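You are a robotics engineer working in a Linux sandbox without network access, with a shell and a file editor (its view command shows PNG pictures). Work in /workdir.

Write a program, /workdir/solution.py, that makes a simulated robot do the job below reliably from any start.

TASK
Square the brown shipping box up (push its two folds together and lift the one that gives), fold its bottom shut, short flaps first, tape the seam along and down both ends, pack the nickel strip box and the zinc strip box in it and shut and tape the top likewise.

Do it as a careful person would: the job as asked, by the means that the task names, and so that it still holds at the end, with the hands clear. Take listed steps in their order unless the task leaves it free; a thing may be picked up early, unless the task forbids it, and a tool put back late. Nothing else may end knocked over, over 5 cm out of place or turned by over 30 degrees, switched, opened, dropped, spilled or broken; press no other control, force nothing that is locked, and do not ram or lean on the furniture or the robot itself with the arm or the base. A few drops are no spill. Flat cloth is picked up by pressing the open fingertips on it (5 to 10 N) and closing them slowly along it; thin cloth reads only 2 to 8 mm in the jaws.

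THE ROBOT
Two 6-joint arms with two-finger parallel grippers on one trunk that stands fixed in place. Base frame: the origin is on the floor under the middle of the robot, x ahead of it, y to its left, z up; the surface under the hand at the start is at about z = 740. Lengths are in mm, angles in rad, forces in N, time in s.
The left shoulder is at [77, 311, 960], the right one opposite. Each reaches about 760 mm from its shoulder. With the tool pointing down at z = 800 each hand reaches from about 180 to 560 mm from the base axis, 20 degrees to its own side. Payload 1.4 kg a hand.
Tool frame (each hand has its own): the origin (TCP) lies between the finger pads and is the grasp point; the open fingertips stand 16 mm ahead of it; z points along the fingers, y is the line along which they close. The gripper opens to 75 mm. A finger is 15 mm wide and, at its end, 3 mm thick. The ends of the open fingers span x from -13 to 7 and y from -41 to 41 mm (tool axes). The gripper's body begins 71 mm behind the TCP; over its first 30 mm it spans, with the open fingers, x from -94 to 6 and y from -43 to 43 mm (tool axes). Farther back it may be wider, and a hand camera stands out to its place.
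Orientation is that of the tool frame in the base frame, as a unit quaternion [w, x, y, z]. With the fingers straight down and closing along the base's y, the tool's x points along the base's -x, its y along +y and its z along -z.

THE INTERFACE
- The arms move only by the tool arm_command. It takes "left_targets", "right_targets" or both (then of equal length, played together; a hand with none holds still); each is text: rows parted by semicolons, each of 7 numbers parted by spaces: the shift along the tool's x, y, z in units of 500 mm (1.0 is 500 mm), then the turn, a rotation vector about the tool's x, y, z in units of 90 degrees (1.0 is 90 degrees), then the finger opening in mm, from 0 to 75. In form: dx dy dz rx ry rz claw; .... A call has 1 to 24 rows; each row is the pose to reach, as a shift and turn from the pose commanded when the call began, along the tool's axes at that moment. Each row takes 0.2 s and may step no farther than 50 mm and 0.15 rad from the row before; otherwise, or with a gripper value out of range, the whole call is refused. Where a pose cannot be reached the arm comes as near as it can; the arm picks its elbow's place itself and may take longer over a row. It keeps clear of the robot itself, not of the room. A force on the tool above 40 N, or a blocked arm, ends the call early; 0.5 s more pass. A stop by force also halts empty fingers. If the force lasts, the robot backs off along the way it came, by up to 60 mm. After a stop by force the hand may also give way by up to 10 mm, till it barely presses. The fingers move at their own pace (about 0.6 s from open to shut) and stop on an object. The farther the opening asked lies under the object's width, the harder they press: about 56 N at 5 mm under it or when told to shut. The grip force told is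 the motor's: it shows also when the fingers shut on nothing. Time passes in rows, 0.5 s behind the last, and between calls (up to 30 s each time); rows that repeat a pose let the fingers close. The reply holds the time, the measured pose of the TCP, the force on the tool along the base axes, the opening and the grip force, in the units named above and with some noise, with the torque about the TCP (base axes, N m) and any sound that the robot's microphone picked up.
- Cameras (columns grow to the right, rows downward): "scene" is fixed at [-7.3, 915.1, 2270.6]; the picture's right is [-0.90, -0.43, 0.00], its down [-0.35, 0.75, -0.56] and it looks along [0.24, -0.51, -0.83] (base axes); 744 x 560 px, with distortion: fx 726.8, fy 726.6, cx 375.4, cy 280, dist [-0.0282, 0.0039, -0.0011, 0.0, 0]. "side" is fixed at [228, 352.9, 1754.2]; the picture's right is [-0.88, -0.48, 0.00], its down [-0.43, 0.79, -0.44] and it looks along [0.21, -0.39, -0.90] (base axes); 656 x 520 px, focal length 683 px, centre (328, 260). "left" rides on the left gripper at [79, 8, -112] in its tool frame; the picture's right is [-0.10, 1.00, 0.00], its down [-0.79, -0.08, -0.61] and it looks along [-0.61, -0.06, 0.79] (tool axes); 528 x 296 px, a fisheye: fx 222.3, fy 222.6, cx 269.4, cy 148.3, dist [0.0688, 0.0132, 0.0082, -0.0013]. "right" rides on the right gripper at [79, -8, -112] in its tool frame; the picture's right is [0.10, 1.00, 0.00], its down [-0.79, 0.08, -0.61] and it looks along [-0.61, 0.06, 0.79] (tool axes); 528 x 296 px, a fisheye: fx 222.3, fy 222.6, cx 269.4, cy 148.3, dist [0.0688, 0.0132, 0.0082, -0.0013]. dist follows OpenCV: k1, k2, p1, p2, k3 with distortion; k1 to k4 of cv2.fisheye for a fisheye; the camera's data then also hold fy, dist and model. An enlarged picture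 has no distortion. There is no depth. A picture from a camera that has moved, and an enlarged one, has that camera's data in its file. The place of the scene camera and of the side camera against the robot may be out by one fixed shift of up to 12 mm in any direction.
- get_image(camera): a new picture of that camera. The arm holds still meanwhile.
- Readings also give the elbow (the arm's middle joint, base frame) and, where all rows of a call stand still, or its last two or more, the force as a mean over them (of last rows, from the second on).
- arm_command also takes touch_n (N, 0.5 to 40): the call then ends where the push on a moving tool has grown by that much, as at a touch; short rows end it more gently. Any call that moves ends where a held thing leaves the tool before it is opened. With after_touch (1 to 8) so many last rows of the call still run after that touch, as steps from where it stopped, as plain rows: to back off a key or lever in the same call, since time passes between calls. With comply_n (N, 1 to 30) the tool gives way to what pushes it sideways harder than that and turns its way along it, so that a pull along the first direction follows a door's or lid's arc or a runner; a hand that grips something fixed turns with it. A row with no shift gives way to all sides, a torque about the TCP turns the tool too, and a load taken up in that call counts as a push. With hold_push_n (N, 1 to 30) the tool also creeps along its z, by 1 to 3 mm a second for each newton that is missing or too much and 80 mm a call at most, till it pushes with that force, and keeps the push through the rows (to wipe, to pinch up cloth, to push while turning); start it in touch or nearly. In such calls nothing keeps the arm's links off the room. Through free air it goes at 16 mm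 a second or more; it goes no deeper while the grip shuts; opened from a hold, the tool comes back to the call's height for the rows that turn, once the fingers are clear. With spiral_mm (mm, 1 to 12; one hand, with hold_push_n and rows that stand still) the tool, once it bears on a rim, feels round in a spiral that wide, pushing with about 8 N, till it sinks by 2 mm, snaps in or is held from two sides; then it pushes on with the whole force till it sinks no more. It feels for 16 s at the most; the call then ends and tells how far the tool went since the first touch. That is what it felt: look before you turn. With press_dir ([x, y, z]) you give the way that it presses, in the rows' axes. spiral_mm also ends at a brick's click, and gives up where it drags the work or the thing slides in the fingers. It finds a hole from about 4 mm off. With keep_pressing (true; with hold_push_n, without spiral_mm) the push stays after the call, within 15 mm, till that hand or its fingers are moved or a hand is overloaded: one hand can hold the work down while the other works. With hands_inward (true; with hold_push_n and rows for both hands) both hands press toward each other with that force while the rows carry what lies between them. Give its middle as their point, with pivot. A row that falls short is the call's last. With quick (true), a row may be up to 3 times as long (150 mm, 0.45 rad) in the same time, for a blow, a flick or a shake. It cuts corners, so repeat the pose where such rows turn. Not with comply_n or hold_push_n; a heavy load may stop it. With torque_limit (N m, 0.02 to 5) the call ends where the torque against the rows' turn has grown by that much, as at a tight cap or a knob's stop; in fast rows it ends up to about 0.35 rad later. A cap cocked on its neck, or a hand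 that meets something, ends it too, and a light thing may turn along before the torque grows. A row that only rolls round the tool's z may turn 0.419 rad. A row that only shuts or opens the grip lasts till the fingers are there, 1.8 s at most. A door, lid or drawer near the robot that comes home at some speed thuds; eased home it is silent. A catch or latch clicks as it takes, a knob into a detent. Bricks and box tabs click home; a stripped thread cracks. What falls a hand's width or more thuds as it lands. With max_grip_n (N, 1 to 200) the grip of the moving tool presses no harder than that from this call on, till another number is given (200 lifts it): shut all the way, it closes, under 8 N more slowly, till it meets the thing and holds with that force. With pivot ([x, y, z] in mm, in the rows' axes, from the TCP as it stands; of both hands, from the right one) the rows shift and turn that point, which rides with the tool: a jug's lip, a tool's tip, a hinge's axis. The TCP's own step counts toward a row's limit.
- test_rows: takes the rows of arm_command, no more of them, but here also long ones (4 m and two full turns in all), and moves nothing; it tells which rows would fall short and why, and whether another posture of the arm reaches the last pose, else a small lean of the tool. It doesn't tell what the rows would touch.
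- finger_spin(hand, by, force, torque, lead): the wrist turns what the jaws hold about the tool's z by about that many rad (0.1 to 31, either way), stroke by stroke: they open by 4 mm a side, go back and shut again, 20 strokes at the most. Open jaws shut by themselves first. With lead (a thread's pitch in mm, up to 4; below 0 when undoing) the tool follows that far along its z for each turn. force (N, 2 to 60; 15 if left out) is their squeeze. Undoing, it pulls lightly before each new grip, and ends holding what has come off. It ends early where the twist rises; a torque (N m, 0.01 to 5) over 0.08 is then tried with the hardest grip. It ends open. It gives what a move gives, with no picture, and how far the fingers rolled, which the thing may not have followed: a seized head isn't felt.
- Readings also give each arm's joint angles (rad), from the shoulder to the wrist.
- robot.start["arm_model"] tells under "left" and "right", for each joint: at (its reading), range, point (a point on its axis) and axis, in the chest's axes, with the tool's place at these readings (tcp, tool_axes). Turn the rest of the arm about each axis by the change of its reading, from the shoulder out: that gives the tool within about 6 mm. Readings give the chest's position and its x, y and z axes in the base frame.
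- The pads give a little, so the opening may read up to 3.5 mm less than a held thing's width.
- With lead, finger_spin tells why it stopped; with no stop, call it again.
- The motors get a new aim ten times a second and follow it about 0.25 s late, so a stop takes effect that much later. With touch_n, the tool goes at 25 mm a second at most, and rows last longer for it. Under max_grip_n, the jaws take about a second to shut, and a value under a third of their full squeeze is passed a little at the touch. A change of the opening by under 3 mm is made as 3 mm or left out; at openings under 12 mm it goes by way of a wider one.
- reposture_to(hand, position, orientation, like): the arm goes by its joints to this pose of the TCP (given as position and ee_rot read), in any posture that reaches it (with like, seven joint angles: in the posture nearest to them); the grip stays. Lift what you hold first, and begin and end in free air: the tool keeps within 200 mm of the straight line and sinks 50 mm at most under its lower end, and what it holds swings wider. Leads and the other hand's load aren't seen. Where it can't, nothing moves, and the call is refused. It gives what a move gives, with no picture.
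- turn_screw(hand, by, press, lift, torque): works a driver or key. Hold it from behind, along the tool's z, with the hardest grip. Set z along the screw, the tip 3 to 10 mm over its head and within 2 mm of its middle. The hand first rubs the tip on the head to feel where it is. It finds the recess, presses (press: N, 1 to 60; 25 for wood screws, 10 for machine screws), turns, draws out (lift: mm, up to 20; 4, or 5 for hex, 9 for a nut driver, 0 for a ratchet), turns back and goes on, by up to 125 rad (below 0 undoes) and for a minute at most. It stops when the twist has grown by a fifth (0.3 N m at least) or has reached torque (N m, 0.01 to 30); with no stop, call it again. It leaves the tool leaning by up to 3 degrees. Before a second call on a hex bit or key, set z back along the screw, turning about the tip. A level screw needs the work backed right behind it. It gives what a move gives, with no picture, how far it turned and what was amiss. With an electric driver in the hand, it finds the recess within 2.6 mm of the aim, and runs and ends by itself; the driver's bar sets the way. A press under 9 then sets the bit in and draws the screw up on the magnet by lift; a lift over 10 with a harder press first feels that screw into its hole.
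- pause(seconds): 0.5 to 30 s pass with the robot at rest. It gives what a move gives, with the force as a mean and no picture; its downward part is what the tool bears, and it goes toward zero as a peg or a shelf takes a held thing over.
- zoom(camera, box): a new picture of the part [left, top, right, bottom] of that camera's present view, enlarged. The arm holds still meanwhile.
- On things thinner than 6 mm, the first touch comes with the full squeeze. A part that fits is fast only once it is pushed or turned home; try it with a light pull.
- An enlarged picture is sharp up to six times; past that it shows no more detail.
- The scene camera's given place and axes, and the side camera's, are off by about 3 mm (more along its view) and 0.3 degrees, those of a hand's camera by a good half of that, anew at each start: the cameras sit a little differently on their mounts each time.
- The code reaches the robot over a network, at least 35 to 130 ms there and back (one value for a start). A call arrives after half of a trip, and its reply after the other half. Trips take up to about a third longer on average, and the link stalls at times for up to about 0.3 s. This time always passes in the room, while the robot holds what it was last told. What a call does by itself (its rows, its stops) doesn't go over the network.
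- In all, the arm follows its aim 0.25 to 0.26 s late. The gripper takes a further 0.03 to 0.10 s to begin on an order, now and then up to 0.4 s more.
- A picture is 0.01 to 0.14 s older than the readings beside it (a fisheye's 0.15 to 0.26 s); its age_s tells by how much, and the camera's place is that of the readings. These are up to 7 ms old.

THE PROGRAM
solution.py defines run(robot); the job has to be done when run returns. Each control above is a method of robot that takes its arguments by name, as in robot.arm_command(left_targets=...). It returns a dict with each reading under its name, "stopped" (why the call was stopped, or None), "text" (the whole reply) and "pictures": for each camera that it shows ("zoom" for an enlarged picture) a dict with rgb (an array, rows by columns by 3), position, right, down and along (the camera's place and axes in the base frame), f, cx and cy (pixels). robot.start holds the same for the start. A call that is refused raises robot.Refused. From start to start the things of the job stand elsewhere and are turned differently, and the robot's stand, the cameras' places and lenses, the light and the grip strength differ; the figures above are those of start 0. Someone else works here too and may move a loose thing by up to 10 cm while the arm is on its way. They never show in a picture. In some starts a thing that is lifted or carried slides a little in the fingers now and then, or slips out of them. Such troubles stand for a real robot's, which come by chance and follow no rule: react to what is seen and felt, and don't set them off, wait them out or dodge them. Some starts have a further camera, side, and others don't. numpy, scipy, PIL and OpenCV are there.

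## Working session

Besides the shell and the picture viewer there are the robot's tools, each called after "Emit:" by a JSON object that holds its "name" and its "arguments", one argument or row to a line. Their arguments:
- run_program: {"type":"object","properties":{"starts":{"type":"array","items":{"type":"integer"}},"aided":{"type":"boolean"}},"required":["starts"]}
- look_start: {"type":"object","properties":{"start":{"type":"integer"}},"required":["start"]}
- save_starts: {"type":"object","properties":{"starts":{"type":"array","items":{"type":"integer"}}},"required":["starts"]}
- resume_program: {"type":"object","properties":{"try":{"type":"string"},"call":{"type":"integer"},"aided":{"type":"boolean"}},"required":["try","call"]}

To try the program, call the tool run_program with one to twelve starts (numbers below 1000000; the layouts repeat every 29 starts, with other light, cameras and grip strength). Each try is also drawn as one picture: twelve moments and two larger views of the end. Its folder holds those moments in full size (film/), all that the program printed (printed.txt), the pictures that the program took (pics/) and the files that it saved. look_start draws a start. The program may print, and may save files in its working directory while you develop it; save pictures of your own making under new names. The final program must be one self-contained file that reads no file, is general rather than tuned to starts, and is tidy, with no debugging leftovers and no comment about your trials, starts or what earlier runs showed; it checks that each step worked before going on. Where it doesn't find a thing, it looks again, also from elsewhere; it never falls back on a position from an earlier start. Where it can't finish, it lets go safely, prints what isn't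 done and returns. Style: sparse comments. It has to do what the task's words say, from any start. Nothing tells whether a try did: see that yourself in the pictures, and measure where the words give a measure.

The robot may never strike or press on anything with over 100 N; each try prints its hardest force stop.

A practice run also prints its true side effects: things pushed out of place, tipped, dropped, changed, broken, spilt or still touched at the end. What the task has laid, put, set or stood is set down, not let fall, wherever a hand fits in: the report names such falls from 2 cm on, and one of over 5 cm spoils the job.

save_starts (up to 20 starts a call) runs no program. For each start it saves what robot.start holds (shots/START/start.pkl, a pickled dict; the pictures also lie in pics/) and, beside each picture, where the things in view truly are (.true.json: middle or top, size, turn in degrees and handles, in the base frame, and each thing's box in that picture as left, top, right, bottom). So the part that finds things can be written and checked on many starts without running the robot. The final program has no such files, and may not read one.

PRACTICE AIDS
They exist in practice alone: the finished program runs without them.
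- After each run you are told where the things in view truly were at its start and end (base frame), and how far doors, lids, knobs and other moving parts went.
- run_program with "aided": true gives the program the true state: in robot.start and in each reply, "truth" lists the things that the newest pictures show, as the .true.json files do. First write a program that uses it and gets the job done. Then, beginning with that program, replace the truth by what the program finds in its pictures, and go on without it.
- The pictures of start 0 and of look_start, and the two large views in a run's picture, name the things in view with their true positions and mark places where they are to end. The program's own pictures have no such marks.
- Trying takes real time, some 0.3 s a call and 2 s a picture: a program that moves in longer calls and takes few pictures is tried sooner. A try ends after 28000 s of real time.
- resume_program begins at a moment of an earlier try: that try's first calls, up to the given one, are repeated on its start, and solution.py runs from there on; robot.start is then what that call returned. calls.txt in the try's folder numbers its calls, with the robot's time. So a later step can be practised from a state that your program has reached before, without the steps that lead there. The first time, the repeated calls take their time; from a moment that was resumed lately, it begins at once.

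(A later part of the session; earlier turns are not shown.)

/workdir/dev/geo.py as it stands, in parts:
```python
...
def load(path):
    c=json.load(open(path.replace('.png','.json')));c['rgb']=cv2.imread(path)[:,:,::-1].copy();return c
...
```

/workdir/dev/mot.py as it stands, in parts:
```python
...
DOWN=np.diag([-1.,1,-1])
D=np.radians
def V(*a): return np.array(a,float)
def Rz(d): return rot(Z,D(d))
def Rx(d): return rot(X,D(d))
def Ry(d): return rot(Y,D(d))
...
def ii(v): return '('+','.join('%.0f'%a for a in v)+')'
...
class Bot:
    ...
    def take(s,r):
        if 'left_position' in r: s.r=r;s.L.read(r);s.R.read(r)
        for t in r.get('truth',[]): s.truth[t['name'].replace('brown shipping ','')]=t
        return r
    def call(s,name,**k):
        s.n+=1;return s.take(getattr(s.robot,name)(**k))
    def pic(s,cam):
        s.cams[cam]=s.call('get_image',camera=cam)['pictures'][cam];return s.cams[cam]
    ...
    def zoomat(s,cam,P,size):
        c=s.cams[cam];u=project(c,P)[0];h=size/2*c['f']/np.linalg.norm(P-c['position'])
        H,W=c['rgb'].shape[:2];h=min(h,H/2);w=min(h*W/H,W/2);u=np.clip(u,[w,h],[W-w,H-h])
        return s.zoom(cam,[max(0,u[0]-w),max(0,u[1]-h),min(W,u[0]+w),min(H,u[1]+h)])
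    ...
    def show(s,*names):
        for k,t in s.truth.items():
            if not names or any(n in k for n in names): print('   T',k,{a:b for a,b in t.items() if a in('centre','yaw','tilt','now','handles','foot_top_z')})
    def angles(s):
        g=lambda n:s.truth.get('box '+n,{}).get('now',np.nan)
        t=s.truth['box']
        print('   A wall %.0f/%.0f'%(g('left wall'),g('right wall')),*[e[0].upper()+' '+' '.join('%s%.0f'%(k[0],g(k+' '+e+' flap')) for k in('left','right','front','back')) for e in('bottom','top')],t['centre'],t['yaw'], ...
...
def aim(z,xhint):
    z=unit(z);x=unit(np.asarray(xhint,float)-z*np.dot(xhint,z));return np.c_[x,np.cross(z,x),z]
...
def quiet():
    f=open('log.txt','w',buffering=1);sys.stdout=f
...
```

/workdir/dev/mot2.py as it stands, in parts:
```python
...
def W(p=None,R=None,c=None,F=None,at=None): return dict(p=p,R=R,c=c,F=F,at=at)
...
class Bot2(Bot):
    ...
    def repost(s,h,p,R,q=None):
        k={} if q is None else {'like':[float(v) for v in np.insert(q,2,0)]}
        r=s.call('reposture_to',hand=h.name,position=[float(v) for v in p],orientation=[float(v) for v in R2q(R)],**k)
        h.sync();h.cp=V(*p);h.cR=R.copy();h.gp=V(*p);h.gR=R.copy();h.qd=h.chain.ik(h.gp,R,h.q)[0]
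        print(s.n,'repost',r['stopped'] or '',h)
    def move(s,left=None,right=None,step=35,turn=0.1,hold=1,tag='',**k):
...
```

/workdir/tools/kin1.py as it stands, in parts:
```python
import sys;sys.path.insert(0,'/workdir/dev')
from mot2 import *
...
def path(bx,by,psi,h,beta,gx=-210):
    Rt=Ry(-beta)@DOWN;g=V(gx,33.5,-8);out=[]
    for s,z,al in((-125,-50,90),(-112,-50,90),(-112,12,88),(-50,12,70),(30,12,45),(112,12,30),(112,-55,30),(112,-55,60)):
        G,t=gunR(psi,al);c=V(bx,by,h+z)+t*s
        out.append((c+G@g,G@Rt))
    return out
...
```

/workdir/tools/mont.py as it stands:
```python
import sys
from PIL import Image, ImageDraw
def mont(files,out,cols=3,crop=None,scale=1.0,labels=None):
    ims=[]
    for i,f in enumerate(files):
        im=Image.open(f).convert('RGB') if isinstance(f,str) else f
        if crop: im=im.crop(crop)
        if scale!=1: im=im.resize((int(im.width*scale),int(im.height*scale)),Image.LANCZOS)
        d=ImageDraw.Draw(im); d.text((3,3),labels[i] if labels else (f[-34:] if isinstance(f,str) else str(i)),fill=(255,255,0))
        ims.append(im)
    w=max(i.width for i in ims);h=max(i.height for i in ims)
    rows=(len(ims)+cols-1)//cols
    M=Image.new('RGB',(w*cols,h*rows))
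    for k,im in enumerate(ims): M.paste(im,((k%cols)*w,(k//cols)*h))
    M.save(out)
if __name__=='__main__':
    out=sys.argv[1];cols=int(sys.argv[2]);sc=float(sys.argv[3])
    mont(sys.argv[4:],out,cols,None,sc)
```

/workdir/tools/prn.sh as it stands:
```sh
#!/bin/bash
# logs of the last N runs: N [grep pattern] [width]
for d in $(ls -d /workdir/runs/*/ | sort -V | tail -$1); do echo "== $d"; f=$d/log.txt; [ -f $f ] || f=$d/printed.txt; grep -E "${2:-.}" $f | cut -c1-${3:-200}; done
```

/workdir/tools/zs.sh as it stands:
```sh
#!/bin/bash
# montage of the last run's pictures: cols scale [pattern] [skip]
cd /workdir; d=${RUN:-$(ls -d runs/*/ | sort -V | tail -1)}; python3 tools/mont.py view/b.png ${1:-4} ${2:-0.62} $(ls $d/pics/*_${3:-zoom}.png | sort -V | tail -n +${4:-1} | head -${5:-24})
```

```bash
cd /workdir && tools/prn.sh 1 . 220
```

```text
== /workdir/runs/015_start12/
1 repost  r p(299,-379,949) e(-1,1,-1) eR(-0,2,-2) f(4,-1,2) gap75 q(-16,7,105,70,91,-13)
2 repost  l p(400,163,898) e(-16,7,-2) eR(1,3,-4) f(-3,2,-1) gap75 q(17,32,83,69,90,48)
RES -45 40 0 table 751.3 z 1.2 11.0 dist 305.7 f 28 (2,-2,-2) angle 2.0 tilt 0 None
   after 2.0
RES -45 40 2 table 748.2 z 2.7 14.1 dist 312.1 f 28 (2,-1,-1) angle 2.0 tilt 0 None
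   after 2.0
RES -45 40 4 table 749.3 z 3.1 15.1 dist 307.9 f 28 (2,-2,-1) angle 2.0 tilt 0 None
   after 2.0
RES -45 40 6 table 749.6 z 5.8 18.3 dist 303.3 f 28 (1,-0,-1) angle 2.0 tilt 0 None
   after 2.0
RES -45 40 8 table 749.7 z 7.7 19.2 dist 304.1 f 28 (2,-1,-1) angle 2.0 tilt 0 None
   after 2.0
RES -36 40 2 table 749.8 z 2.9 13.4 dist 303.1 f 28 (2,-2,-1) angle 2.0 tilt 0 None
   after 2.0
RES -36 40 4 table 749.8 z 4.6 14.3 dist 302.2 f 28 (2,-2,-0) angle 2.0 tilt 0 None
   after 2.0
RES -36 40 6 table 750.9 z 5.7 17.5 dist 302.3 f 28 (2,-3,-1) angle 2.0 tilt 0 None
   after 2.0
RES -55 40 2 table 753.9 z 1.3 10.5 dist 304.0 f 28 (3,-1,-2) angle 2.0 tilt 0 None
   after 2.0
RES -55 40 4 table 743.7 z 4.9 4.1 dist 344.0 f 12 (-0,-13,-2) angle 11.9 tilt 0 None
   after 2.0
RES -55 40 6 table 737.8 z 6.5 6.2 dist 343.4 f 28 (-2,-12,-3) angle 47.8 tilt 6 None
   after 24.1
   flattened 16.6 16.6
```

```bash
cd /workdir && python3 -c "
import json,glob
for s in range(29):
    T={}
    for f in glob.glob('shots/%d/pics/*.true.json'%s):
        for t in json.load(open(f))['things']: T[t['name']]=t
    g=lambda n:'(%4d,%4d,%4d)'%(*T[n]['centre'][:2],T[n]['yaw']) if n in T else '-'
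    print(s,'box',g('brown shipping box'),'gun',g('red tape gun'),'Ni',g('nickel strip box'),'Zn',g('zinc strip box'),'leaf',g('box leaflet'))
"
```

```text
0 box ( 479, -93, -98) gun - Ni ( 347, 118, 106) Zn ( 541, 119,  28) leaf -
1 box ( 293,  -8, -67) gun ( 375,-344,   6) Ni ( 236, 174, -59) Zn ( 372, 180, -52) leaf -
2 box ( 377, -64, -62) gun ( 519,-381,   0) Ni ( 370, 113, 147) Zn ( 560, 111, 104) leaf ( 746, -85, -90)
3 box ( 379,-132,  -3) gun ( 496,-489,  -3) Ni ( 305,  58,-115) Zn ( 501,  96,  38) leaf ( 733, -82, -90)
4 box ( 284, -54, -93) gun ( 322,-404,   9) Ni ( 266, 150,-128) Zn ( 485, 115,   0) leaf -
5 box ( 412,-162, -74) gun - Ni ( 318,  72,  49) Zn ( 506,  42,  75) leaf ( 673,-155, -85)
6 box ( 519, -44,-117) gun ( 484,-377,  -5) Ni ( 376, 110, -90) Zn ( 595, 261, 125) leaf -
7 box ( 410,-128, -73) gun ( 561,-448,   2) Ni ( 425, 120,  -4) Zn ( 568,  70,-123) leaf -
8 box ( 300,  -5, -90) gun - Ni ( 273, 173,  99) Zn ( 386, 233, -80) leaf ( 664, -35, -90)
9 box ( 442, -98, -95) gun ( 468,-417,   7) Ni ( 337, 114,  86) Zn ( 448, 142, 105) leaf -
10 box ( 452, -91,-106) gun ( 439,-438,   5) Ni ( 375, 137,-178) Zn ( 552, 120, 119) leaf -
11 box ( 359,-221, -94) gun ( 463,-534,   8) Ni ( 367,  61, -10) Zn ( 499,  -3,  87) leaf -
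12 box ( 350,  -5, -90) gun ( 389,-388,   5) Ni ( 296, 288,-137) Zn ( 416, 156,-145) leaf ( 714, -35, -90)
13 box ( 400, -55, -90) gun ( 439,-438,   5) Ni ( 559, 193, -63) Zn ( 347, 111,  79) leaf -
14 box ( 404,-153, -81) gun ( 492,-480,  -4) Ni ( 315,  91,-105) Zn ( 475, 106,  25) leaf -
15 box ( 403,-123,-104) gun - Ni ( 325, 116, -85) Zn ( 441, 130,  43) leaf ( 681,-157,-105)
16 box ( 446,-260, -75) gun ( 502,-562,  -2) Ni ( 320, -17, -84) Zn ( 466,  39, 180) leaf ( 743,-175, -92)
17 box ( 360, -87, -57) gun - Ni ( 386, 150,-178) Zn ( 522, 220,-171) leaf -
18 box ( 363, -41, -74) gun ( 402,-439,   8) Ni ( 290, 216,  47) Zn ( 484, 154,  33) leaf -
19 box ( 372, -94, -93) gun ( 419,-429,  10) Ni ( 236, 193, -93) Zn ( 343,  91, 113) leaf ( 625,-102, -82)
20 box ( 415,-125, -97) gun ( 447,-494,  -4) Ni ( 385,  60, 132) Zn ( 522,  92,  55) leaf -
21 box ( 369,  16, -93) gun ( 473,-406,   3) Ni ( 352, 198, -94) Zn ( 549, 197, -50) leaf -
22 box ( 404,-117, -92) gun ( 557,-452,  -7) Ni ( 383, 121, -70) Zn ( 523,  72, 117) leaf -
23 box ( 277,-104, -80) gun - Ni ( 292, 145,-126) Zn ( 420,  80,-166) leaf ( 716,  -7, -91)
24 box ( 450,-155, -90) gun - Ni ( 372,  90,-105) Zn ( 591,  84,-124) leaf -
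25 box ( 431, -79, -81) gun - Ni ( 421, 101, -37) Zn ( 554,  59, -63) leaf ( 759,-158, -95)
26 box ( 350,-105, -90) gun ( 389,-488,   5) Ni ( 361, 136, 115) Zn ( 473, 180, 133) leaf -
27 box ( 354,-149, -67) gun ( 476,-471,   2) Ni ( 527,  87, -67) Zn ( 340, 127,  61) leaf ( 701, -61, -89)
28 box ( 373,-148, -31) gun ( 451,-449,   9) Ni ( 282,  12,  85) Zn ( 525,  29,-172) leaf ( 747,-213, -92)
```

```bash
cd /workdir && cat >> dev/mot2.py <<'EOF'
def save(b,name):
    d={k:v for k,v in b.__dict__.items() if k!='robot'};pickle.dump(d,open('/workdir/ck_%s.pkl'%name,'wb'));print('CHECKPOINT',name,b.n)
def restore(robot,name):
    b=Bot2.__new__(Bot2);b.__dict__=pickle.load(open('/workdir/ck_%s.pkl'%name,'rb'));b.robot=robot;b.take(robot.start);return b
def tipof(h,at=(0,0,16)): return h.p+h.R@V(*at)
EOF
cat > solution.py <<'EOF'
import sys;sys.path.insert(0,'/workdir/dev')
from mot2 import *
tipz=tipof
def run(robot):
    quiet();b=Bot2(robot);L,R=b.L,b.R;b.verbose=False
    b.repost(R,V(300,-380,950),DOWN)
    Rg=Rz(-65)@DOWN
    b.repost(L,V(361,136,900),Rg)
    b.move(left=W((361,136,760),Rg,75),step=20)
    b.move(left=W(c=0),hold=3)
    b.move(left=[W((361,136,800)),W((330,260,800),DOWN),W((330,260,760))],step=20)
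    b.move(left=W(c=75),hold=3)
    b.move(left=W((330,260,880)))
    b.move(right=[T((350,-200,800),DOWN,75),T((350,-200,750),DOWN,75,-6*Z)],step=20,hold=2)
    b.move(right=[T((350,-140,750),DOWN),T((350,-140,750),DOWN,F=0*Z),T((350,-140,800),DOWN),T((330,-300,900),DOWN)],step=15)
    b.pic('side');b.angles()
    save(b,'a')
    def look():
        b.zoomat('side',V(350,-70,780),400);return b.truth['box left wall']['now']
    for tl,tr,dz in [(-45,40,d) for d in (0,2,4,6,8)]+[(-36,40,d) for d in (2,4,6)]+[(-55,40,d) for d in (2,4,6)]:
        RL=Rx(tl)@DOWN;RR=Rx(tr)@DOWN
        c=b.truth['box']['centre'];x=c[0];y=c[1]
        b.move(left=T((x+5,y+104,790),RL,0,0*Z),right=T((x,y-258,790),RR,0,0*Z))
        b.move(left=T((x+5,y+104,742),RL,0,-2*Z),right=T((x,y-258,742),RR,0,-2*Z),step=15,hold=2)
        zt=tipz(R)[2];zc=zt+dz;yy=y-256
        b.move(right=T((x,yy,zc+3),RR,0,0*Z))
        zg=zc+3
        for k in range(4):
            zg+=zc-tipz(R)[2];yy+=1.5;b.move(right=T((x,yy,zg),RR))
        z1=tipz(R)[2]-zt
        b.move(right=T((x,y-232,zg),RR),step=4)
        b.move(right=W(F=(0,8,0)),left=W(F=(0,-6,-2)))
        z2=tipz(R)[2]-zt;d=tipz(L)[1]-tipz(R)[1]
        b.move(right=T((x,y-232,zg+22),RR),step=5)
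        for f in (12,16,20,24,28):
            r=b.move(left=W(F=(0,-f,-2)),right=W(F=(0,f,-f*.1)),hold=1)
            a=look()
            if r['stopped'] or a>5: break
        print('RES',tl,tr,dz,'table %.1f z %.1f %.1f dist %.1f'%(zt,z1,z2,d),'f',f,ii(R.f),'angle',a,'tilt',b.truth['box']['tilt'],r['stopped'])
        b.move(left=W(F=(0,-6,-2)),right=W(F=(0,8,0)))
        b.move(right=T((x,y-232,zg),RR),step=8)
        b.move(left=T((x+5,y+115,750),RL,0,0*Z),right=T((x,y-256,750),RR,0,0*Z))
        b.move(left=T((x+5,y+115,800),RL),right=T((x,y-256,800),RR))
        a=look();print('   after',a)
        if a>2.05:
            b.move(right=[T((x,y-120,830),RR),T((x,y-120,752),RR,F=-8*Z)],hold=4);a0=look()
            b.move(right=T((x,y-120,830),RR,F=0*Z));print('   flattened',a0,look())
            b.move(right=T((x,y-256,830),RR))
EOF
```

```text
(no output)
```

Emit:
{"name": "run_program", "arguments": {
  "starts": [26],
  "aided": true
}}

```text
start 26: the program ran to its end; ended at 303 s after 268 calls; force stops 0; side effects: ct nickel on the floor; ct zinc on the floor; picture: runs/016_start26/film.png
truly, at the start (base frame, mm): brown shipping box middle [350.0, -105.0, 742.0], turned -90.0 degrees; nickel strip box middle [361.0, 136.0, 758.0], turned 115.0 degrees; brown shipping box inside top [310.0, -105.0, 813.0], turned -90.0 degrees; zinc strip box middle [473.0, 180.0, 758.0], turned 133.0 degrees; brown shipping box left bottom flap middle [273.0, -75.0, 748.0], turned to 0.0 degrees (shut 90.0, open 0.0); brown shipping box front bottom flap middle [269.0, -105.0, 742.0], turned to 0.0 degrees (shut 90.0, open 0.0); brown shipping box left wall middle [350.0, -75.0, 748.0], turned to 2.0 degrees (shut 90.0, open 0.0);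 brown shipping box back bottom flap middle [269.0, -245.0, 751.0], turned to 0.0 degrees (shut 90.0, open 0.0); brown shipping box back wall middle [350.0, -245.0, 751.0], turned to 178.0 degrees (shut 90.0, open 0.0); brown shipping box left top flap middle [427.0, -75.0, 748.0], turned to 0.0 degrees (shut 90.0, open 0.0); brown shipping box front top flap middle [431.0, -105.0, 742.0], turned to 0.0 degrees (shut 90.0, open 0.0); brown shipping box right bottom flap middle [273.0, -275.0, 744.0], turned to -0.0 degrees (shut 90.0, open 0.0); brown shipping box right wall middle [350.0, -275.0, 744.0], turned to 2.0 degrees (shut 90.0, open 0.0); brown shipping box back top flap middle [431.0, -245.0, 751.0], turned to 0.0 degrees (shut 90.0, open 0.0); brown shipping box right top flap middle [428.0, -275.0, 744.0], turned to -0.0 degrees (shut 90.0, open 0.0); red tape gun middle [389.0, -488.0, 769.0], turned 5.0 degrees
truly, at the end (base frame, mm): brown shipping box middle [431.0, 215.0, 742.0], turned -107.0 degrees; nickel strip box middle [336.0, 156.0, 18.0], turned -175.0 degrees; brown shipping box inside top [393.0, 227.0, 813.0], turned -107.0 degrees; zinc strip box middle [633.0, 322.0, 18.0], turned -150.0 degrees; brown shipping box left wall middle [439.0, 244.0, 748.0], turned to 2.0 degrees (shut 90.0, open 0.0); brown shipping box left bottom flap middle [365.0, 267.0, 748.0], turned to 0.1 degrees (shut 90.0, open 0.0); brown shipping box left top flap middle [513.0, 222.0, 748.0], turned to 0.2 degrees (shut 90.0, open 0.0); brown shipping box front bottom flap middle [353.0, 239.0, 742.0], turned to 0.1 degrees (shut 90.0, open 0.0); brown shipping box front top flap middle [508.0, 192.0, 742.0], turned to 0.1 degrees (shut 90.0, open 0.0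); brown shipping box back wall middle [390.0, 82.0, 751.0], turned to 178.0 degrees (shut 90.0, open 0.0); brown shipping box back bottom flap middle [312.0, 105.0, 750.0], turned to 0.3 degrees (shut 90.0, open 0.0); brown shipping box back top flap middle [467.0, 58.0, 750.0], turned to 0.3 degrees (shut 90.0, open 0.0); brown shipping box right top flap middle [455.0, 30.0, 744.0], turned to 0.1 degrees (shut 90.0, open 0.0); brown shipping box right wall middle [381.0, 53.0, 744.0], turned to 2.0 degrees (shut 90.0, open 0.0); brown shipping box right bottom flap middle [307.0, 75.0, 744.0], turned to 0.1 degrees (shut 90.0, open 0.0); box leaflet middle [714.0, -135.0, 873.0], turned -90.0 degrees
truly, parts that move: brown shipping box left bottom flap turns from 90 (shut) to 0 (open) degrees: 0 at the start, 0 to 0.1 on the way, 0.1 at the end; brown shipping box front bottom flap turns from 90 (shut) to 0 (open) degrees: 0 at the start, 0 to 0.1 on the way, 0.1 at the end; brown shipping box left wall turns from 90 (shut) to 0 (open) degrees: 2 at the start, 2 to 13 on the way, 2 at the end; brown shipping box back bottom flap turns from 90 (shut) to 0 (open) degrees: 0 at the start, 0 to 0.3 on the way, 0.3 at the end; brown shipping box back wall turns from 90 (shut) to 0 (open) degrees: 178 at the start, 167 to 178 on the way, 178 at the end; brown shipping box left top flap turns from 90 (shut) to 0 (open) degrees: 0 at the start, -0.1 to 0.2 on the way, 0.2 at the end; brown shipping box front top flap turns from 90 (shut) to 0 (open) degrees: 0 at the start, 0 to 0.9 on the way, 0.1 at the end; brown shipping box right bottom flap turns from 90 (shut) to 0 (open) degrees: -0 at the start, -0.1 to 0.1 on the way, 0.1 at the end
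```

```bash
cd /workdir && tools/prn.sh 1 . 220
```

```text
== /workdir/runs/016_start26/
1 repost  r p(299,-377,949) e(-1,3,-1) eR(0,2,-2) f(4,-0,1) gap75 q(-16,7,105,70,90,-13)
2 repost  l p(351,140,903) e(-10,4,3) eR(1,1,0) f(-5,2,-0) gap75 q(33,24,93,64,90,-32)
   A wall 2/2 B l0 r0 f0 b0 T l0 r-0 f0 b0 [355.0, -53.0, 742.0] -86.0 0
CHECKPOINT a 11
RES -45 40 0 table 738.3 z 0.5 -1.5 dist 334.1 f 28 (1,-28,-1) angle 2.0 tilt 4 None
   after 2.0
RES -45 40 2 table 737.6 z 1.9 1.6 dist 335.3 f 24 (1,-24,0) angle 12.9 tilt 0 None
   after 2.0
RES -45 40 4 table 738.9 z 4.4 4.6 dist 335.1 f 12 (1,-13,-2) angle 11.5 tilt 0 None
   after 2.0
RES -45 40 6 table 737.5 z 6.4 5.4 dist 333.3 f 28 (2,-0,-1) angle 2.0 tilt 0 None
   after 2.0
RES -45 40 8 table 737.4 z 6.9 21.3 dist 300.6 f 28 (0,-1,-1) angle 2.0 tilt 0 None
   after 2.0
RES -36 40 2 table 736.4 z 2.7 4.5 dist 333.2 f 12 (2,-10,-2) angle 7.1 tilt 2 None
   after 2.0
RES -36 40 4 table 737.4 z 4.4 6.9 dist 332.8 f 28 (-0,-26,-1) angle 2.0 tilt 4 None
   after 2.0
RES -36 40 6 table 736.9 z 6.8 8.4 dist 331.4 f 28 (-2,-26,-0) angle 2.0 tilt 4 None
   after 2.0
RES -55 40 2 table 737.0 z 1.3 10.8 dist 309.2 f 28 (-0,-4,-1) angle 2.0 tilt 12 None
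   after 2.0
RES -55 40 4 table 738.6 z 4.8 16.4 dist 303.9 f 28 (0,0,-2) angle 2.0 tilt 0 None
   after 2.0
RES -55 40 6 table 736.3 z 6.8 11.2 dist 314.1 f 28 (0,-1,-3) angle 2.0 tilt 12 None
   after 2.0
```

```bash
cd /workdir && cat > solution.py <<'EOF'
import sys;sys.path.insert(0,'/workdir/dev')
from mot2 import *
def gunR(psi,al):
    t=V(np.cos(D(psi)),np.sin(D(psi)),0);a=D(al)
    x=-(t*np.cos(a)+Z*np.sin(a));y=-t*np.sin(a)+Z*np.cos(a)
    return np.c_[x,y,np.cross(x,y)]
def run(robot):
    quiet();b=Bot2(robot);L,R=b.L,b.R
    b.pic('side');b.pic('scene');g=b.truth['red tape gun'];print(g)
    G=Rz(g['yaw']);C=V(*g['centre'])+G@V(141.5,-50.5,0)
    Rt=Ry(-35)@DOWN;gp=V(-195,33.5,-8);at=Rt.T@-gp
    P=C+G@gp
    b.repost(R,P+V(-60,0,130),G@Rt)
    b.move(right=[W(P-G@Rt[:,2]*70,G@Rt,60),W(P)],step=15,hold=2)
    b.pic('right');b.zoomat('side',C-G@V(140,0,0),400)
    b.move(right=W(c=0),hold=4)
    R.mass=.3;R.com=Rt.T@(V(-110,55,0)-gp)
    b.move(right=W(P+120*Z),step=15,hold=2)
    b.pic('right');b.zoomat('side',C-G@V(140,0,-120),400);b.show('gun');print(b.call('pause',seconds=1)['text'])
    b.move(right=T(V(430,-430,830),gunR(180,70)@Rt,at=at),hold=2)
    b.pic('right');b.pic('side');b.pic('scene');b.show('gun')
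    Gv=gunR(180,70);print('expected centre',V(430,-430,830)+Gv@V(-141.5,50.5,0))
    b.repost(L,V(400,-60,860),aim(V(0,-1,-1.),V(0,.3,-1)))
    b.pic('left')
    save(b,'g')
EOF
```

```text
(no output)
```

Emit:
{"name": "run_program", "arguments": {
  "starts": [22],
  "aided": true
}}

```text
start 22: the program ran to its end; ended at 18 s after 17 calls; force stops 0; side effects: ct gun is still touched; picture: runs/017_start22/film.png
truly, at the start (base frame, mm): brown shipping box middle [404.0, -117.0, 742.0], turned -92.0 degrees; nickel strip box middle [383.0, 121.0, 758.0], turned -70.0 degrees; brown shipping box inside top [364.0, -115.0, 813.0], turned -92.0 degrees; zinc strip box middle [523.0, 72.0, 758.0], turned 117.0 degrees; brown shipping box front bottom flap middle [323.0, -114.0, 742.0], turned to 0.0 degrees (shut 90.0, open 0.0); brown shipping box back bottom flap middle [317.0, -254.0, 751.0], turned to 0.0 degrees (shut 90.0, open 0.0); brown shipping box back wall middle [399.0, -257.0, 751.0], turned to 178.0 degrees (shut 90.0, open 0.0); brown shipping box left bottom flap middle [328.0, -84.0, 748.0], turned to 0.0 degrees (shut 90.0, open 0.0); brown shipping box left wall middle [405.0, -87.0, 748.0], turned to 2.0 degrees (shut 90.0, open 0.0); brown shipping box right bottom flap middle [320.0, -284.0, 744.0], turned to -0.0 degrees (shut 90.0, open 0.0); brown shipping box right wall middle [397.0, -287.0, 744.0], turned to 2.0 degrees (shut 90.0, open 0.0); brown shipping box front top flap middle [485.0, -120.0, 742.0], turned to 0.0 degrees (shut 90.0, open 0.0); brown shipping box back top flap middle [480.0, -260.0, 751.0], turned to 0.0 degrees (shut 90.0, open 0.0); brown shipping box left top flap middle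 [483.0, -90.0, 748.0], turned to 0.0 degrees (shut 90.0, open 0.0); brown shipping box right top flap middle [475.0, -290.0, 744.0], turned to -0.0 degrees (shut 90.0, open 0.0); red tape gun middle [557.0, -452.0, 769.0], turned -7.0 degrees
truly, at the end (base frame, mm): brown shipping box middle [404.0, -117.0, 742.0], turned -92.0 degrees; nickel strip box middle [383.0, 121.0, 758.0], turned -70.0 degrees; brown shipping box inside top [364.0, -115.0, 813.0], turned -92.0 degrees; zinc strip box middle [523.0, 72.0, 758.0], turned 117.0 degrees; red tape gun middle [559.0, -554.0, 1011.0], turned -32.0 degrees; brown shipping box left wall middle [405.0, -87.0, 748.0], turned to 2.0 degrees (shut 90.0, open 0.0); brown shipping box left bottom flap middle [328.0, -84.0, 748.0], turned to 0.0 degrees (shut 90.0, open 0.0); brown shipping box left top flap middle [483.0, -90.0, 748.0], turned to 0.0 degrees (shut 90.0, open 0.0); brown shipping box front bottom flap middle [323.0, -114.0, 742.0], turned to 0.0 degrees (shut 90.0, open 0.0); brown shipping box front top flap middle [485.0, -120.0, 742.0], turned to 0.0 degrees (shut 90.0, open 0.0); brown shipping box back wall middle [399.0, -257.0, 751.0], turned to 178.0 degrees (shut 90.0, open 0.0); brown shipping box back bottom flap middle [317.0, -254.0, 751.0], turned to 0.0 degrees (shut 90.0, open 0.0); brown shipping box back top flap middle [480.0, -260.0, 751.0], turned to 0.0 degrees (shut 90.0, open 0.0); brown shipping box right wall middle [397.0, -287.0, 744.0], turned to 2.0 degrees (shut 90.0, open 0.0); brown shipping box right bottom flap middle [320.0, -284.0, 744.0], turned to -0.0 degrees (shut 90.0, open 0.0); brown shipping box right top flap middle [475.0, -290.0, 744.0], turned to -0.0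 degrees (shut 90.0, open 0.0)
truly, parts that move: brown shipping box front bottom flap turns from 90 (shut) to 0 (open) degrees: 0 at the start, 0 to 0 on the way, 0 at the end; brown shipping box back bottom flap turns from 90 (shut) to 0 (open) degrees: 0 at the start, 0 to 0 on the way, 0 at the end; brown shipping box back wall turns from 90 (shut) to 0 (open) degrees: 178 at the start, 178 to 178 on the way, 178 at the end; brown shipping box left bottom flap turns from 90 (shut) to 0 (open) degrees: 0 at the start, 0 to 0 on the way, 0 at the end; brown shipping box left wall turns from 90 (shut) to 0 (open) degrees: 2 at the start, 2 to 2 on the way, 2 at the end; brown shipping box right bottom flap turns from 90 (shut) to 0 (open) degrees: -0 at the start, -0 to -0 on the way, -0 at the end; brown shipping box right wall turns from 90 (shut) to 0 (open) degrees: 2 at the start, 2 to 2 on the way, 2 at the end; brown shipping box front top flap turns from 90 (shut) to 0 (open) degrees: 0 at the start, 0 to 0 on the way, 0 at the end
```

```bash
cd /workdir && tools/prn.sh 1 . 320; d=$(ls -d runs/*/ | sort -V | tail -1); python3 tools/mont.py view/b.png 3 0.9 $(ls $d/pics/*.png | sort -V | tail -n +7)
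```

```text
== /workdir/runs/017_start22/
{'name': 'red tape gun', 'centre': [557.0, -452.0, 769.0], 'size': [307.0, 125.0, 58.0], 'yaw': -7.0, 'tilt': 0, 'foot_top_z': [740.0, 798.0], 'handles': [[462.0, -457.0, 769.0]]}
3 repost  r p(432,-463,880) e(-10,-1,-11) eR(2,4,-3) f(3,-2,0) gap75 q(-26,16,112,22,81,-13)
4  r p(499,-462,762) e(-2,0,1) eR(0,0,-0) f(-4,1,2) gap60 q(-22,40,108,-2,81,-12)  
7  r p(501,-463,763) e(-1,-0,2) eR(-0,0,-0) f(-4,1,2) gap22 q(-22,40,108,-2,82,-12)  
8  r p(496,-460,868) e(-6,2,-13) eR(1,2,-0) f(-1,-0,-7) gap22 q(-22,28,99,21,82,-12)  
   T red tape gun {'centre': [553.0, -453.0, 870.0], 'yaw': -9.0, 'tilt': 4, 'foot_top_z': [832.0, 909.0], 'handles': [[458.0, -455.0, 873.0]]}
t: 10.9
left_position: [342.9, 504.8, 951.7]
left_ee_rot: [0.008, -0.007, 1.0, 0.014]
left_force: [-0.2, 0.3, 0.0]
left_mean force: [0.1, -0.14, -0.09]
left_torque: [0.03, -0.02, 0.0]
left_finger_gap: 75.0
left_grasp_force: 0.1
left_joint angles: [-0.555, 0.417, 0.0, 1.428, 1.269, 1.587, -0.541]
left_elbow: [168.1, 367.0, 1201.2]
right_position: [496.6, -460.5, 868.2]
right_ee_rot: [0.283, 0.062, 0.957, -0.015]
right_force: [0.2, -0.5, -7.5]
right_mean force: [-0.31, -0.03, -7.09]
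right_torque: [-0.04, 0.25, 0.05]
right_finger_gap: 21.8
right_grasp_force: 55.9
right_joint angles: [-0.384, 0.482, 0.0, 1.735, 0.367, 1.426, -0.215]
right_elbow: [192.0, -353.1, 1193.9]
chest position: [0.1, -0.1, 960.1]
chest axes: [[1.0, 0.0, -0.0001], [0.0, 1.0, 0.0001], [0.0001, -0.0001, 1.0]]
   UNREACHABLE right (417,-388,1007) 11 0.05 (-31,36,63,88,54,21)
   CLIPPED right (-32,36,61,89,51,21)
   UNREACHABLE right (414,-391,1013) 27 0.14 (-33,38,60,88,52,21)
   CLIPPED right (-33,38,58,89,49,22)
   UNREACHABLE right (410,-396,1018) 43 0.22 (-35,40,57,88,50,21)
   CLIPPED right (-35,41,55,90,46,23)
   UNREACHABLE right (407,-401,1022) 61 0.32 (-36,43,53,88,48,22)
   CLIPPED right (-37,44,51,90,44,23)
   UNREACHABLE right (403,-407,1024) 80 0.43 (-38,47,47,88,46,22)
   CLIPPED right (-39,47,46,90,42,23)
   UNREACHABLE right (399,-414,1025) 107 0.59 (-40,52,38,88,44,21)
   CLIPPED right (-40,52,36,91,40,22)
   UNREACHABLE right (395,-422,1025) 147 0.87 (-42,62,13,88,42,22)
   CLIPPED right (-42,63,12,91,38,25)
12  r p(508,-526,1019) e(113,-104,-6) eR(-34,-35,-2) f(-4,4,-5) gap22 q(-42,59,21,85,43,24)  
   T red tape gun {'centre': [559.0, -554.0, 1011.0], 'yaw': -32.0, 'tilt': 62, 'foot_top_z': [880.0, 1142.0], 'handles': [[478.0, -515.0, 1041.0]]}
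expected centre [ 429.06 -430.    980.24]
16 repost  l p(397,-61,872) e(-3,-1,12) eR(1,0,1) f(-1,-1,4) gap75 q(39,33,94,22,58,-40)
CHECKPOINT g 17
```

View /workdir/view/b.png

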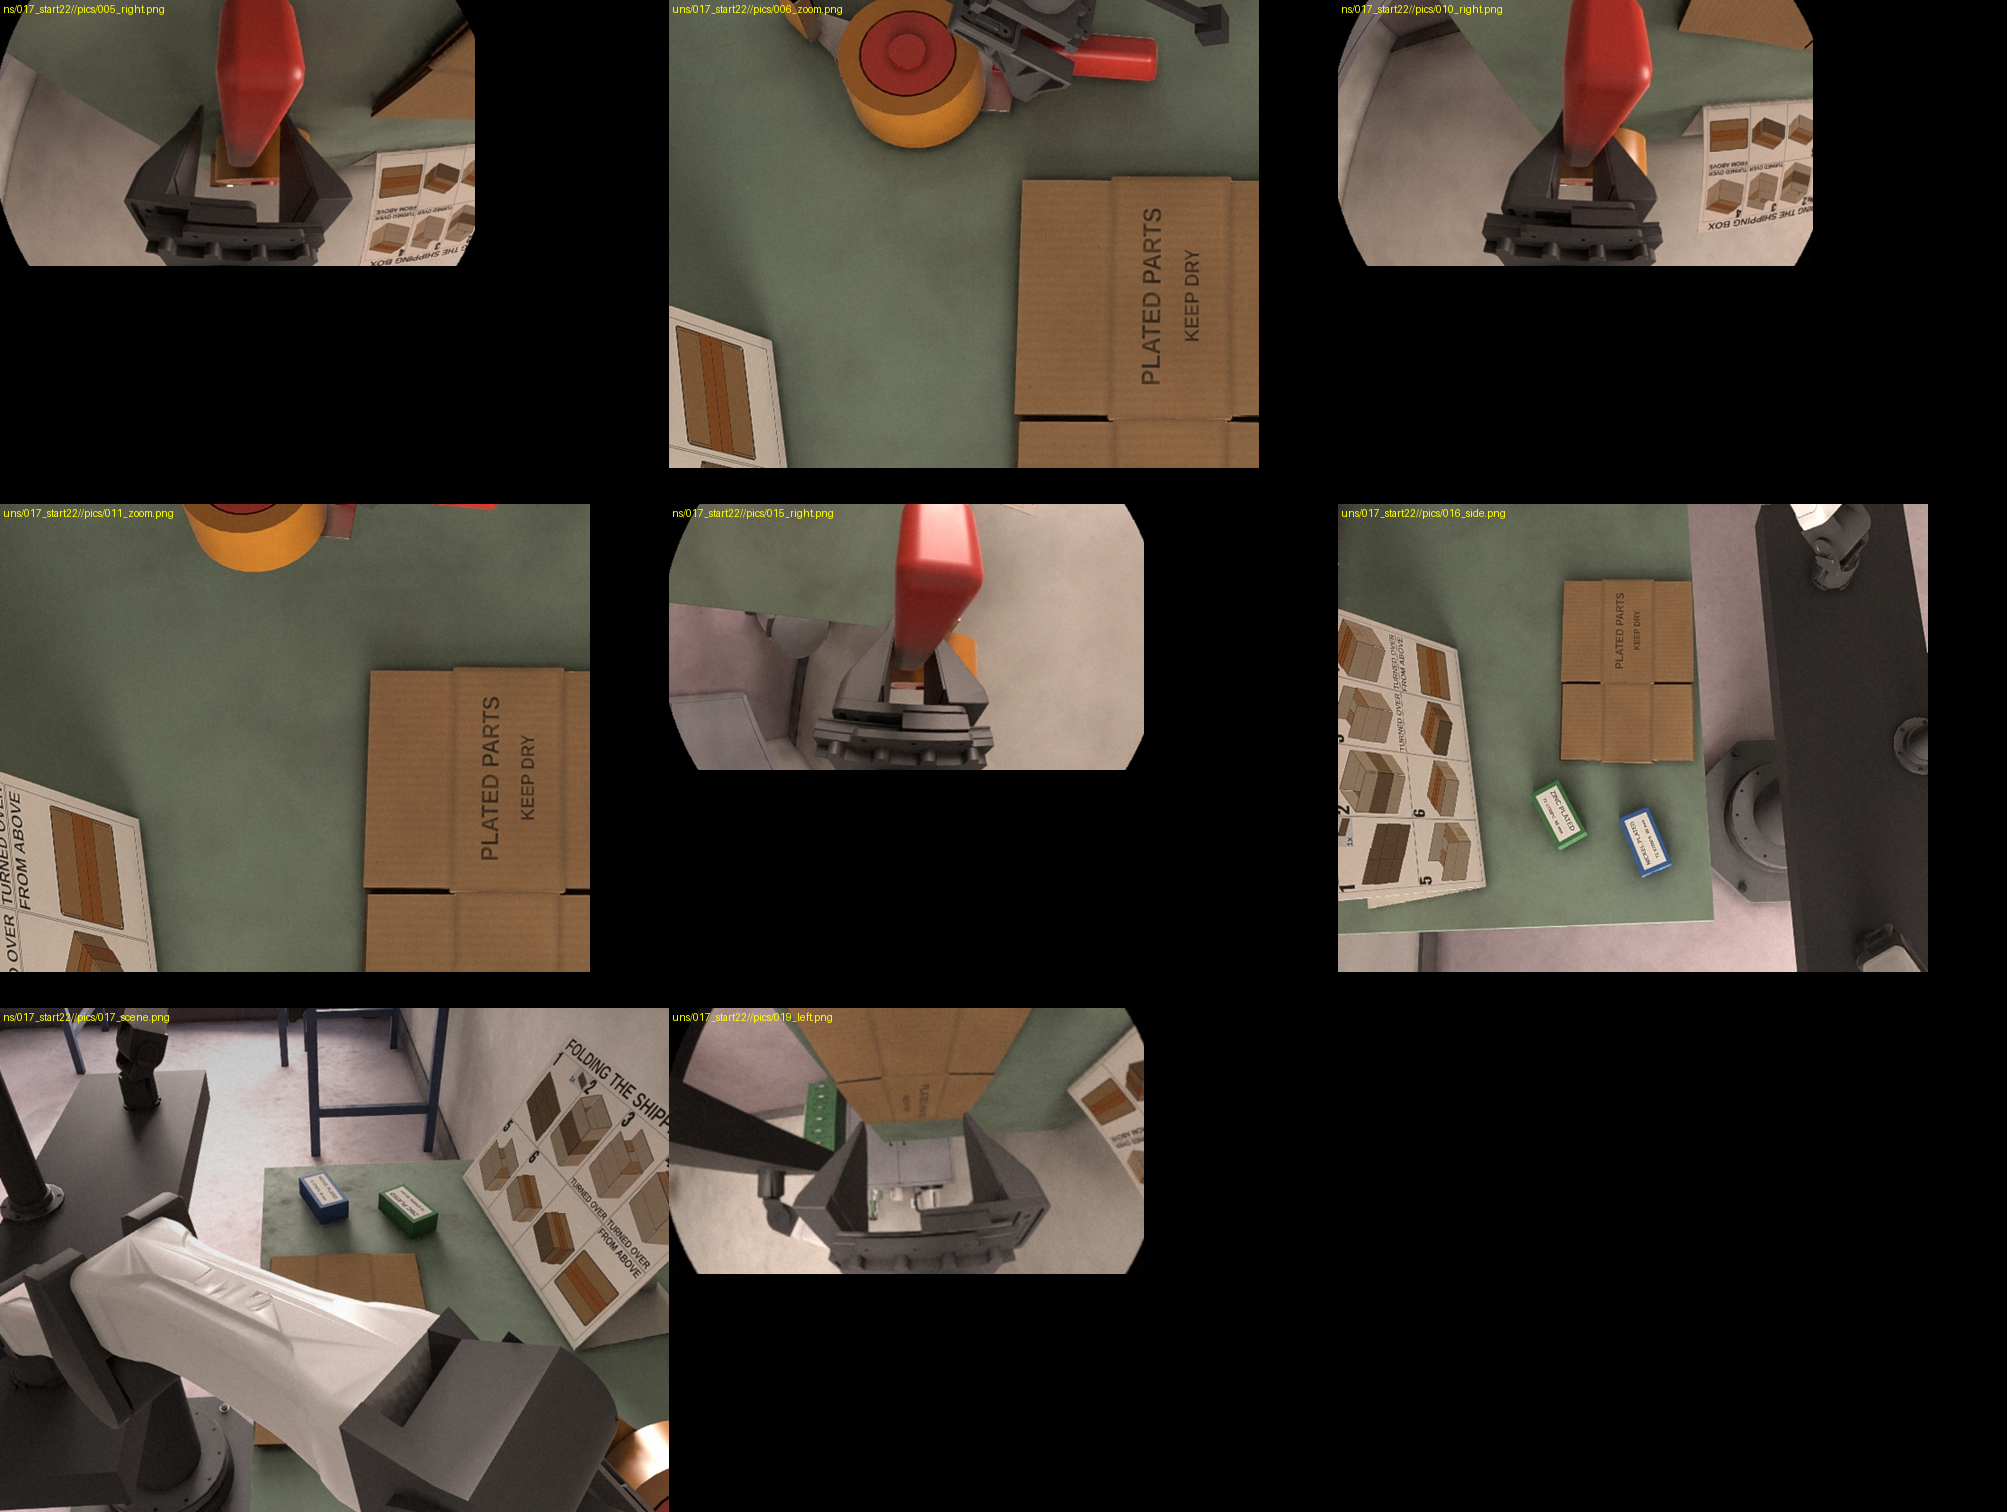

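```bash
cd /workdir && cat >> dev/mot2.py <<'EOF'
def gunR(psi,al):
    t=V(np.cos(D(psi)),np.sin(D(psi)),0);a=D(al)
    x=-(t*np.cos(a)+Z*np.sin(a));y=-t*np.sin(a)+Z*np.cos(a)
    return np.c_[x,y,np.cross(x,y)]
def jmove(b,h,p,R,q0,n=None,c=None):
    q,e,a=h.chain.ik(p,R,q0);q1=h.qd.copy()
    if e>1: print('   jmove unreachable',e,a)
    n=n or int(np.ceil(np.abs(q-q1).max()/.08))
    return b.move(**{h.name:[W(*h.chain.fk(q1+(q-q1)*k/n),c) for k in range(1,n+1)]},step=45,turn=.14,hold=2)
EOF
cat > solution.py <<'EOF'
import sys;sys.path.insert(0,'/workdir/dev')
from mot2 import *
def run(robot):
    quiet();b=Bot2(robot);L,R=b.L,b.R
    b.pic('side');b.pic('scene');g=b.truth['red tape gun']
    G=Rz(g['yaw']);C=V(*g['centre'])+G@V(141.5,-50.5,0)
    Rt=Ry(-35)@DOWN;gp=V(-195,33.5,-8);at=Rt.T@-gp
    P=C+G@gp
    b.repost(R,P+V(-60,0,130),G@Rt)
    b.move(right=[W(P-G@Rt[:,2]*70,G@Rt,60),W(P)],step=15,hold=2)
    b.move(right=W(c=0),hold=4)
    R.mass=.45;R.com=Rt.T@(V(-110,55,0)-gp)
    b.move(right=W(P+160*Z),step=15,hold=2)
    w=T(V(470,-175,830),gunR(180,70)@Rt,at=at)
    jmove(b,R,w['p'],w['R'],D(V(0,20,90,50,35,90)))
    b.repost(L,V(330,20,860),aim(V(.1,-1,-.55),V(-1,0,0)))
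    save(b,'g')
    def go(x,z,al=70,F=0,**k): return b.move(right=T(V(x,-175,z),gunR(180,al)@Rt,at=at,F=-F*Z),**k)
    def look():
        b.pic('left');c=tipof(R,at);b.zoomat('left',c+V(10,0,10),170);b.zoomat('side',c,250);print('   roller',c);b.show('gun','tape');b.angles()
    look()
    go(470,764,step=10,F=0,hold=2);look()
    go(470,760,step=10,F=5,hold=2);look()
    go(420,760,step=10,F=5,hold=2);look()
    go(370,760,step=10,F=5,hold=2);look()
    go(340,790,step=10,F=0,hold=2);look()
    save(b,'h')
EOF
```

```text
(no output)
```

Emit:
{"name": "run_program", "arguments": {
  "starts": [22],
  "aided": true
}}

```text
start 22: the program ran to its end; ended at 27 s after 31 calls; force stops 0; side effects: ct gun is still touched; picture: runs/018_start22/film.png
truly, at the start (base frame, mm): brown shipping box middle [404.0, -117.0, 742.0], turned -92.0 degrees; nickel strip box middle [383.0, 121.0, 758.0], turned -70.0 degrees; brown shipping box inside top [364.0, -115.0, 813.0], turned -92.0 degrees; zinc strip box middle [523.0, 72.0, 758.0], turned 117.0 degrees; brown shipping box front bottom flap middle [323.0, -114.0, 742.0], turned to 0.0 degrees (shut 90.0, open 0.0); brown shipping box back bottom flap middle [317.0, -254.0, 751.0], turned to 0.0 degrees (shut 90.0, open 0.0); brown shipping box back wall middle [399.0, -257.0, 751.0], turned to 178.0 degrees (shut 90.0, open 0.0); brown shipping box left bottom flap middle [328.0, -84.0, 748.0], turned to 0.0 degrees (shut 90.0, open 0.0); brown shipping box left wall middle [405.0, -87.0, 748.0], turned to 2.0 degrees (shut 90.0, open 0.0); brown shipping box right bottom flap middle [320.0, -284.0, 744.0], turned to -0.0 degrees (shut 90.0, open 0.0); brown shipping box right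 wall middle [397.0, -287.0, 744.0], turned to 2.0 degrees (shut 90.0, open 0.0); brown shipping box front top flap middle [485.0, -120.0, 742.0], turned to 0.0 degrees (shut 90.0, open 0.0); brown shipping box back top flap middle [480.0, -260.0, 751.0], turned to 0.0 degrees (shut 90.0, open 0.0); brown shipping box left top flap middle [483.0, -90.0, 748.0], turned to 0.0 degrees (shut 90.0, open 0.0); brown shipping box right top flap middle [475.0, -290.0, 744.0], turned to -0.0 degrees (shut 90.0, open 0.0); red tape gun middle [557.0, -452.0, 769.0], turned -7.0 degrees
truly, at the end (base frame, mm): brown shipping box middle [404.0, -117.0, 742.0], turned -92.0 degrees; nickel strip box middle [383.0, 121.0, 758.0], turned -70.0 degrees; brown shipping box inside top [364.0, -115.0, 813.0], turned -92.0 degrees; zinc strip box middle [523.0, 72.0, 758.0], turned 117.0 degrees; red tape gun middle [340.0, -176.0, 939.0], turned 0.0 degrees; brown shipping box left bottom flap middle [328.0, -84.0, 748.0], turned to 0.0 degrees (shut 90.0, open 0.0); brown shipping box left wall middle [405.0, -87.0, 748.0], turned to 2.0 degrees (shut 90.0, open 0.0); brown shipping box front bottom flap middle [323.0, -114.0, 742.0], turned to 0.0 degrees (shut 90.0, open 0.0); brown shipping box left top flap middle [483.0, -90.0, 748.0], turned to 0.0 degrees (shut 90.0, open 0.0); brown shipping box front top flap middle [485.0, -120.0, 742.0], turned to 0.1 degrees (shut 90.0, open 0.0); brown shipping box back bottom flap middle [317.0, -254.0, 751.0], turned to 0.0 degrees (shut 90.0, open 0.0); brown shipping box back wall middle [399.0, -257.0, 751.0], turned to 178.0 degrees (shut 90.0, open 0.0); brown shipping box right bottom flap middle [320.0, -284.0, 744.0], turned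 to -0.0 degrees (shut 90.0, open 0.0); brown shipping box right wall middle [397.0, -287.0, 744.0], turned to 2.0 degrees (shut 90.0, open 0.0); brown shipping box back top flap middle [480.0, -260.0, 750.0], turned to 0.5 degrees (shut 90.0, open 0.0); brown shipping box right top flap middle [475.0, -290.0, 744.0], turned to -0.0 degrees (shut 90.0, open 0.0)
truly, parts that move: brown shipping box front bottom flap turns from 90 (shut) to 0 (open) degrees: 0 at the start, 0 to 0 on the way, 0 at the end; brown shipping box back bottom flap turns from 90 (shut) to 0 (open) degrees: 0 at the start, 0 to 0 on the way, 0 at the end; brown shipping box back wall turns from 90 (shut) to 0 (open) degrees: 178 at the start, 178 to 178 on the way, 178 at the end; brown shipping box left bottom flap turns from 90 (shut) to 0 (open) degrees: 0 at the start, 0 to 0 on the way, 0 at the end; brown shipping box left wall turns from 90 (shut) to 0 (open) degrees: 2 at the start, 2 to 2 on the way, 2 at the end; brown shipping box right bottom flap turns from 90 (shut) to 0 (open) degrees: -0 at the start, -0 to -0 on the way, -0 at the end; brown shipping box right wall turns from 90 (shut) to 0 (open) degrees: 2 at the start, 2 to 2 on the way, 2 at the end; brown shipping box front top flap turns from 90 (shut) to 0 (open) degrees: 0 at the start, 0 to 0.1 on the way, 0.1 at the end
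```

```bash
cd /workdir && tools/prn.sh 1 . 250; tools/zs.sh 4 0.75
```

```text
== /workdir/runs/018_start22/
3 repost  r p(432,-464,880) e(-10,-1,-12) eR(2,4,-3) f(4,-2,0) gap75 q(-26,17,112,22,81,-13)
4  r p(499,-462,762) e(-2,0,1) eR(0,0,-0) f(-4,1,2) gap60 q(-22,40,108,-2,82,-12)  
5  r p(501,-463,763) e(-0,-1,2) eR(-0,0,-0) f(-4,1,2) gap22 q(-22,40,108,-2,82,-12)  
6  r p(504,-463,917) e(2,-1,-4) eR(-0,-0,-0) f(-0,-0,-7) gap22 q(-22,24,94,28,82,-12)  
7  r p(437,-167,1020) e(2,-0,-5) eR(-0,0,-0) f(5,-2,-4) gap22 q(-5,17,102,48,34,82)  
8 repost  l p(328,25,853) e(-2,5,-7) eR(3,-0,-1) f(0,-0,1) gap75 q(24,24,133,-14,42,43)
CHECKPOINT g 8
   roller [ 470.83 -175.3   825.35]
   T red tape gun {'centre': [472.0, -180.0, 973.0], 'yaw': 0.0, 'tilt': 90, 'foot_top_z': [808.0, 1139.0], 'handles': [[428.0, -179.0, 1058.0]]}
   A wall 2/2 B l0 r-0 f0 b0 T l0 r-0 f0 b0 [404.0, -117.0, 742.0] -92.0 0
12  r p(434,-166,961) e(-1,0,2) eR(0,-0,-0) f(0,-1,-2) gap22 q(-5,21,111,35,34,82)  
   roller [ 469.25 -174.48  766.04]
   T red tape gun {'centre': [470.0, -179.0, 915.0], 'yaw': 0.0, 'tilt': 91, 'foot_top_z': [750.0, 1081.0], 'handles': [[425.0, -179.0, 999.0]]}
   A wall 2/2 B l0 r-0 f0 b0 T l0 r-0 f0 b0 [404.0, -117.0, 742.0] -92.0 0
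16  r p(434,-166,958) e(-1,1,4) eR(1,0,0) f(-0,-1,4) gap22 q(-5,21,111,34,33,82)  
   roller [ 469.12 -172.2   763.42]
   T red tape gun {'centre': [470.0, -178.0, 914.0], 'yaw': 2.0, 'tilt': 91, 'foot_top_z': [749.0, 1080.0], 'handles': [[426.0, -178.0, 998.0]]}
   A wall 2/2 B l0 r-0 f-0 b0 T l0 r-0 f0 b0 [404.0, -117.0, 742.0] -92.0 0
20  r p(385,-166,959) e(0,1,4) eR(1,-1,1) f(4,-1,2) gap22 q(-5,12,124,31,32,80)  
   roller [ 424.87 -170.28  764.83]
   T red tape gun {'centre': [422.0, -174.0, 915.0], 'yaw': 4.0, 'tilt': 92, 'foot_top_z': [748.0, 1081.0], 'handles': [[375.0, -176.0, 998.0]]}
   A wall 2/2 B l0 r-0 f0 b0 T l0 r-0 f0 b0 [404.0, -117.0, 742.0] -92.0 0
24  r p(336,-166,958) e(2,1,3) eR(1,-2,1) f(4,-0,1) gap22 q(-6,3,135,30,32,78)  
   roller [ 379.26 -171.28  764.67]
   T red tape gun {'centre': [374.0, -175.0, 915.0], 'yaw': 4.0, 'tilt': 92, 'foot_top_z': [748.0, 1081.0], 'handles': [[326.0, -176.0, 997.0]]}
   A wall 2/2 B l0 r-0 f0 b0 T l0 r-0 f0 b0 [404.0, -117.0, 742.0] -92.0 0
28  r p(304,-167,984) e(-0,0,-0) eR(-0,-0,0) f(3,-1,-4) gap22 q(-7,-7,137,41,33,77)  
   roller [ 340.71 -175.16  789.72]
   T red tape gun {'centre': [340.0, -176.0, 939.0], 'yaw': 0.0, 'tilt': 90, 'foot_top_z': [773.0, 1104.0], 'handles': [[295.0, -176.0, 1023.0]]}
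   A wall 2/2 B l0 r-0 f0 b0 T l0 r-0 f0 b0 [404.0, -117.0, 742.0] -92.0 0
CHECKPOINT h 31
```

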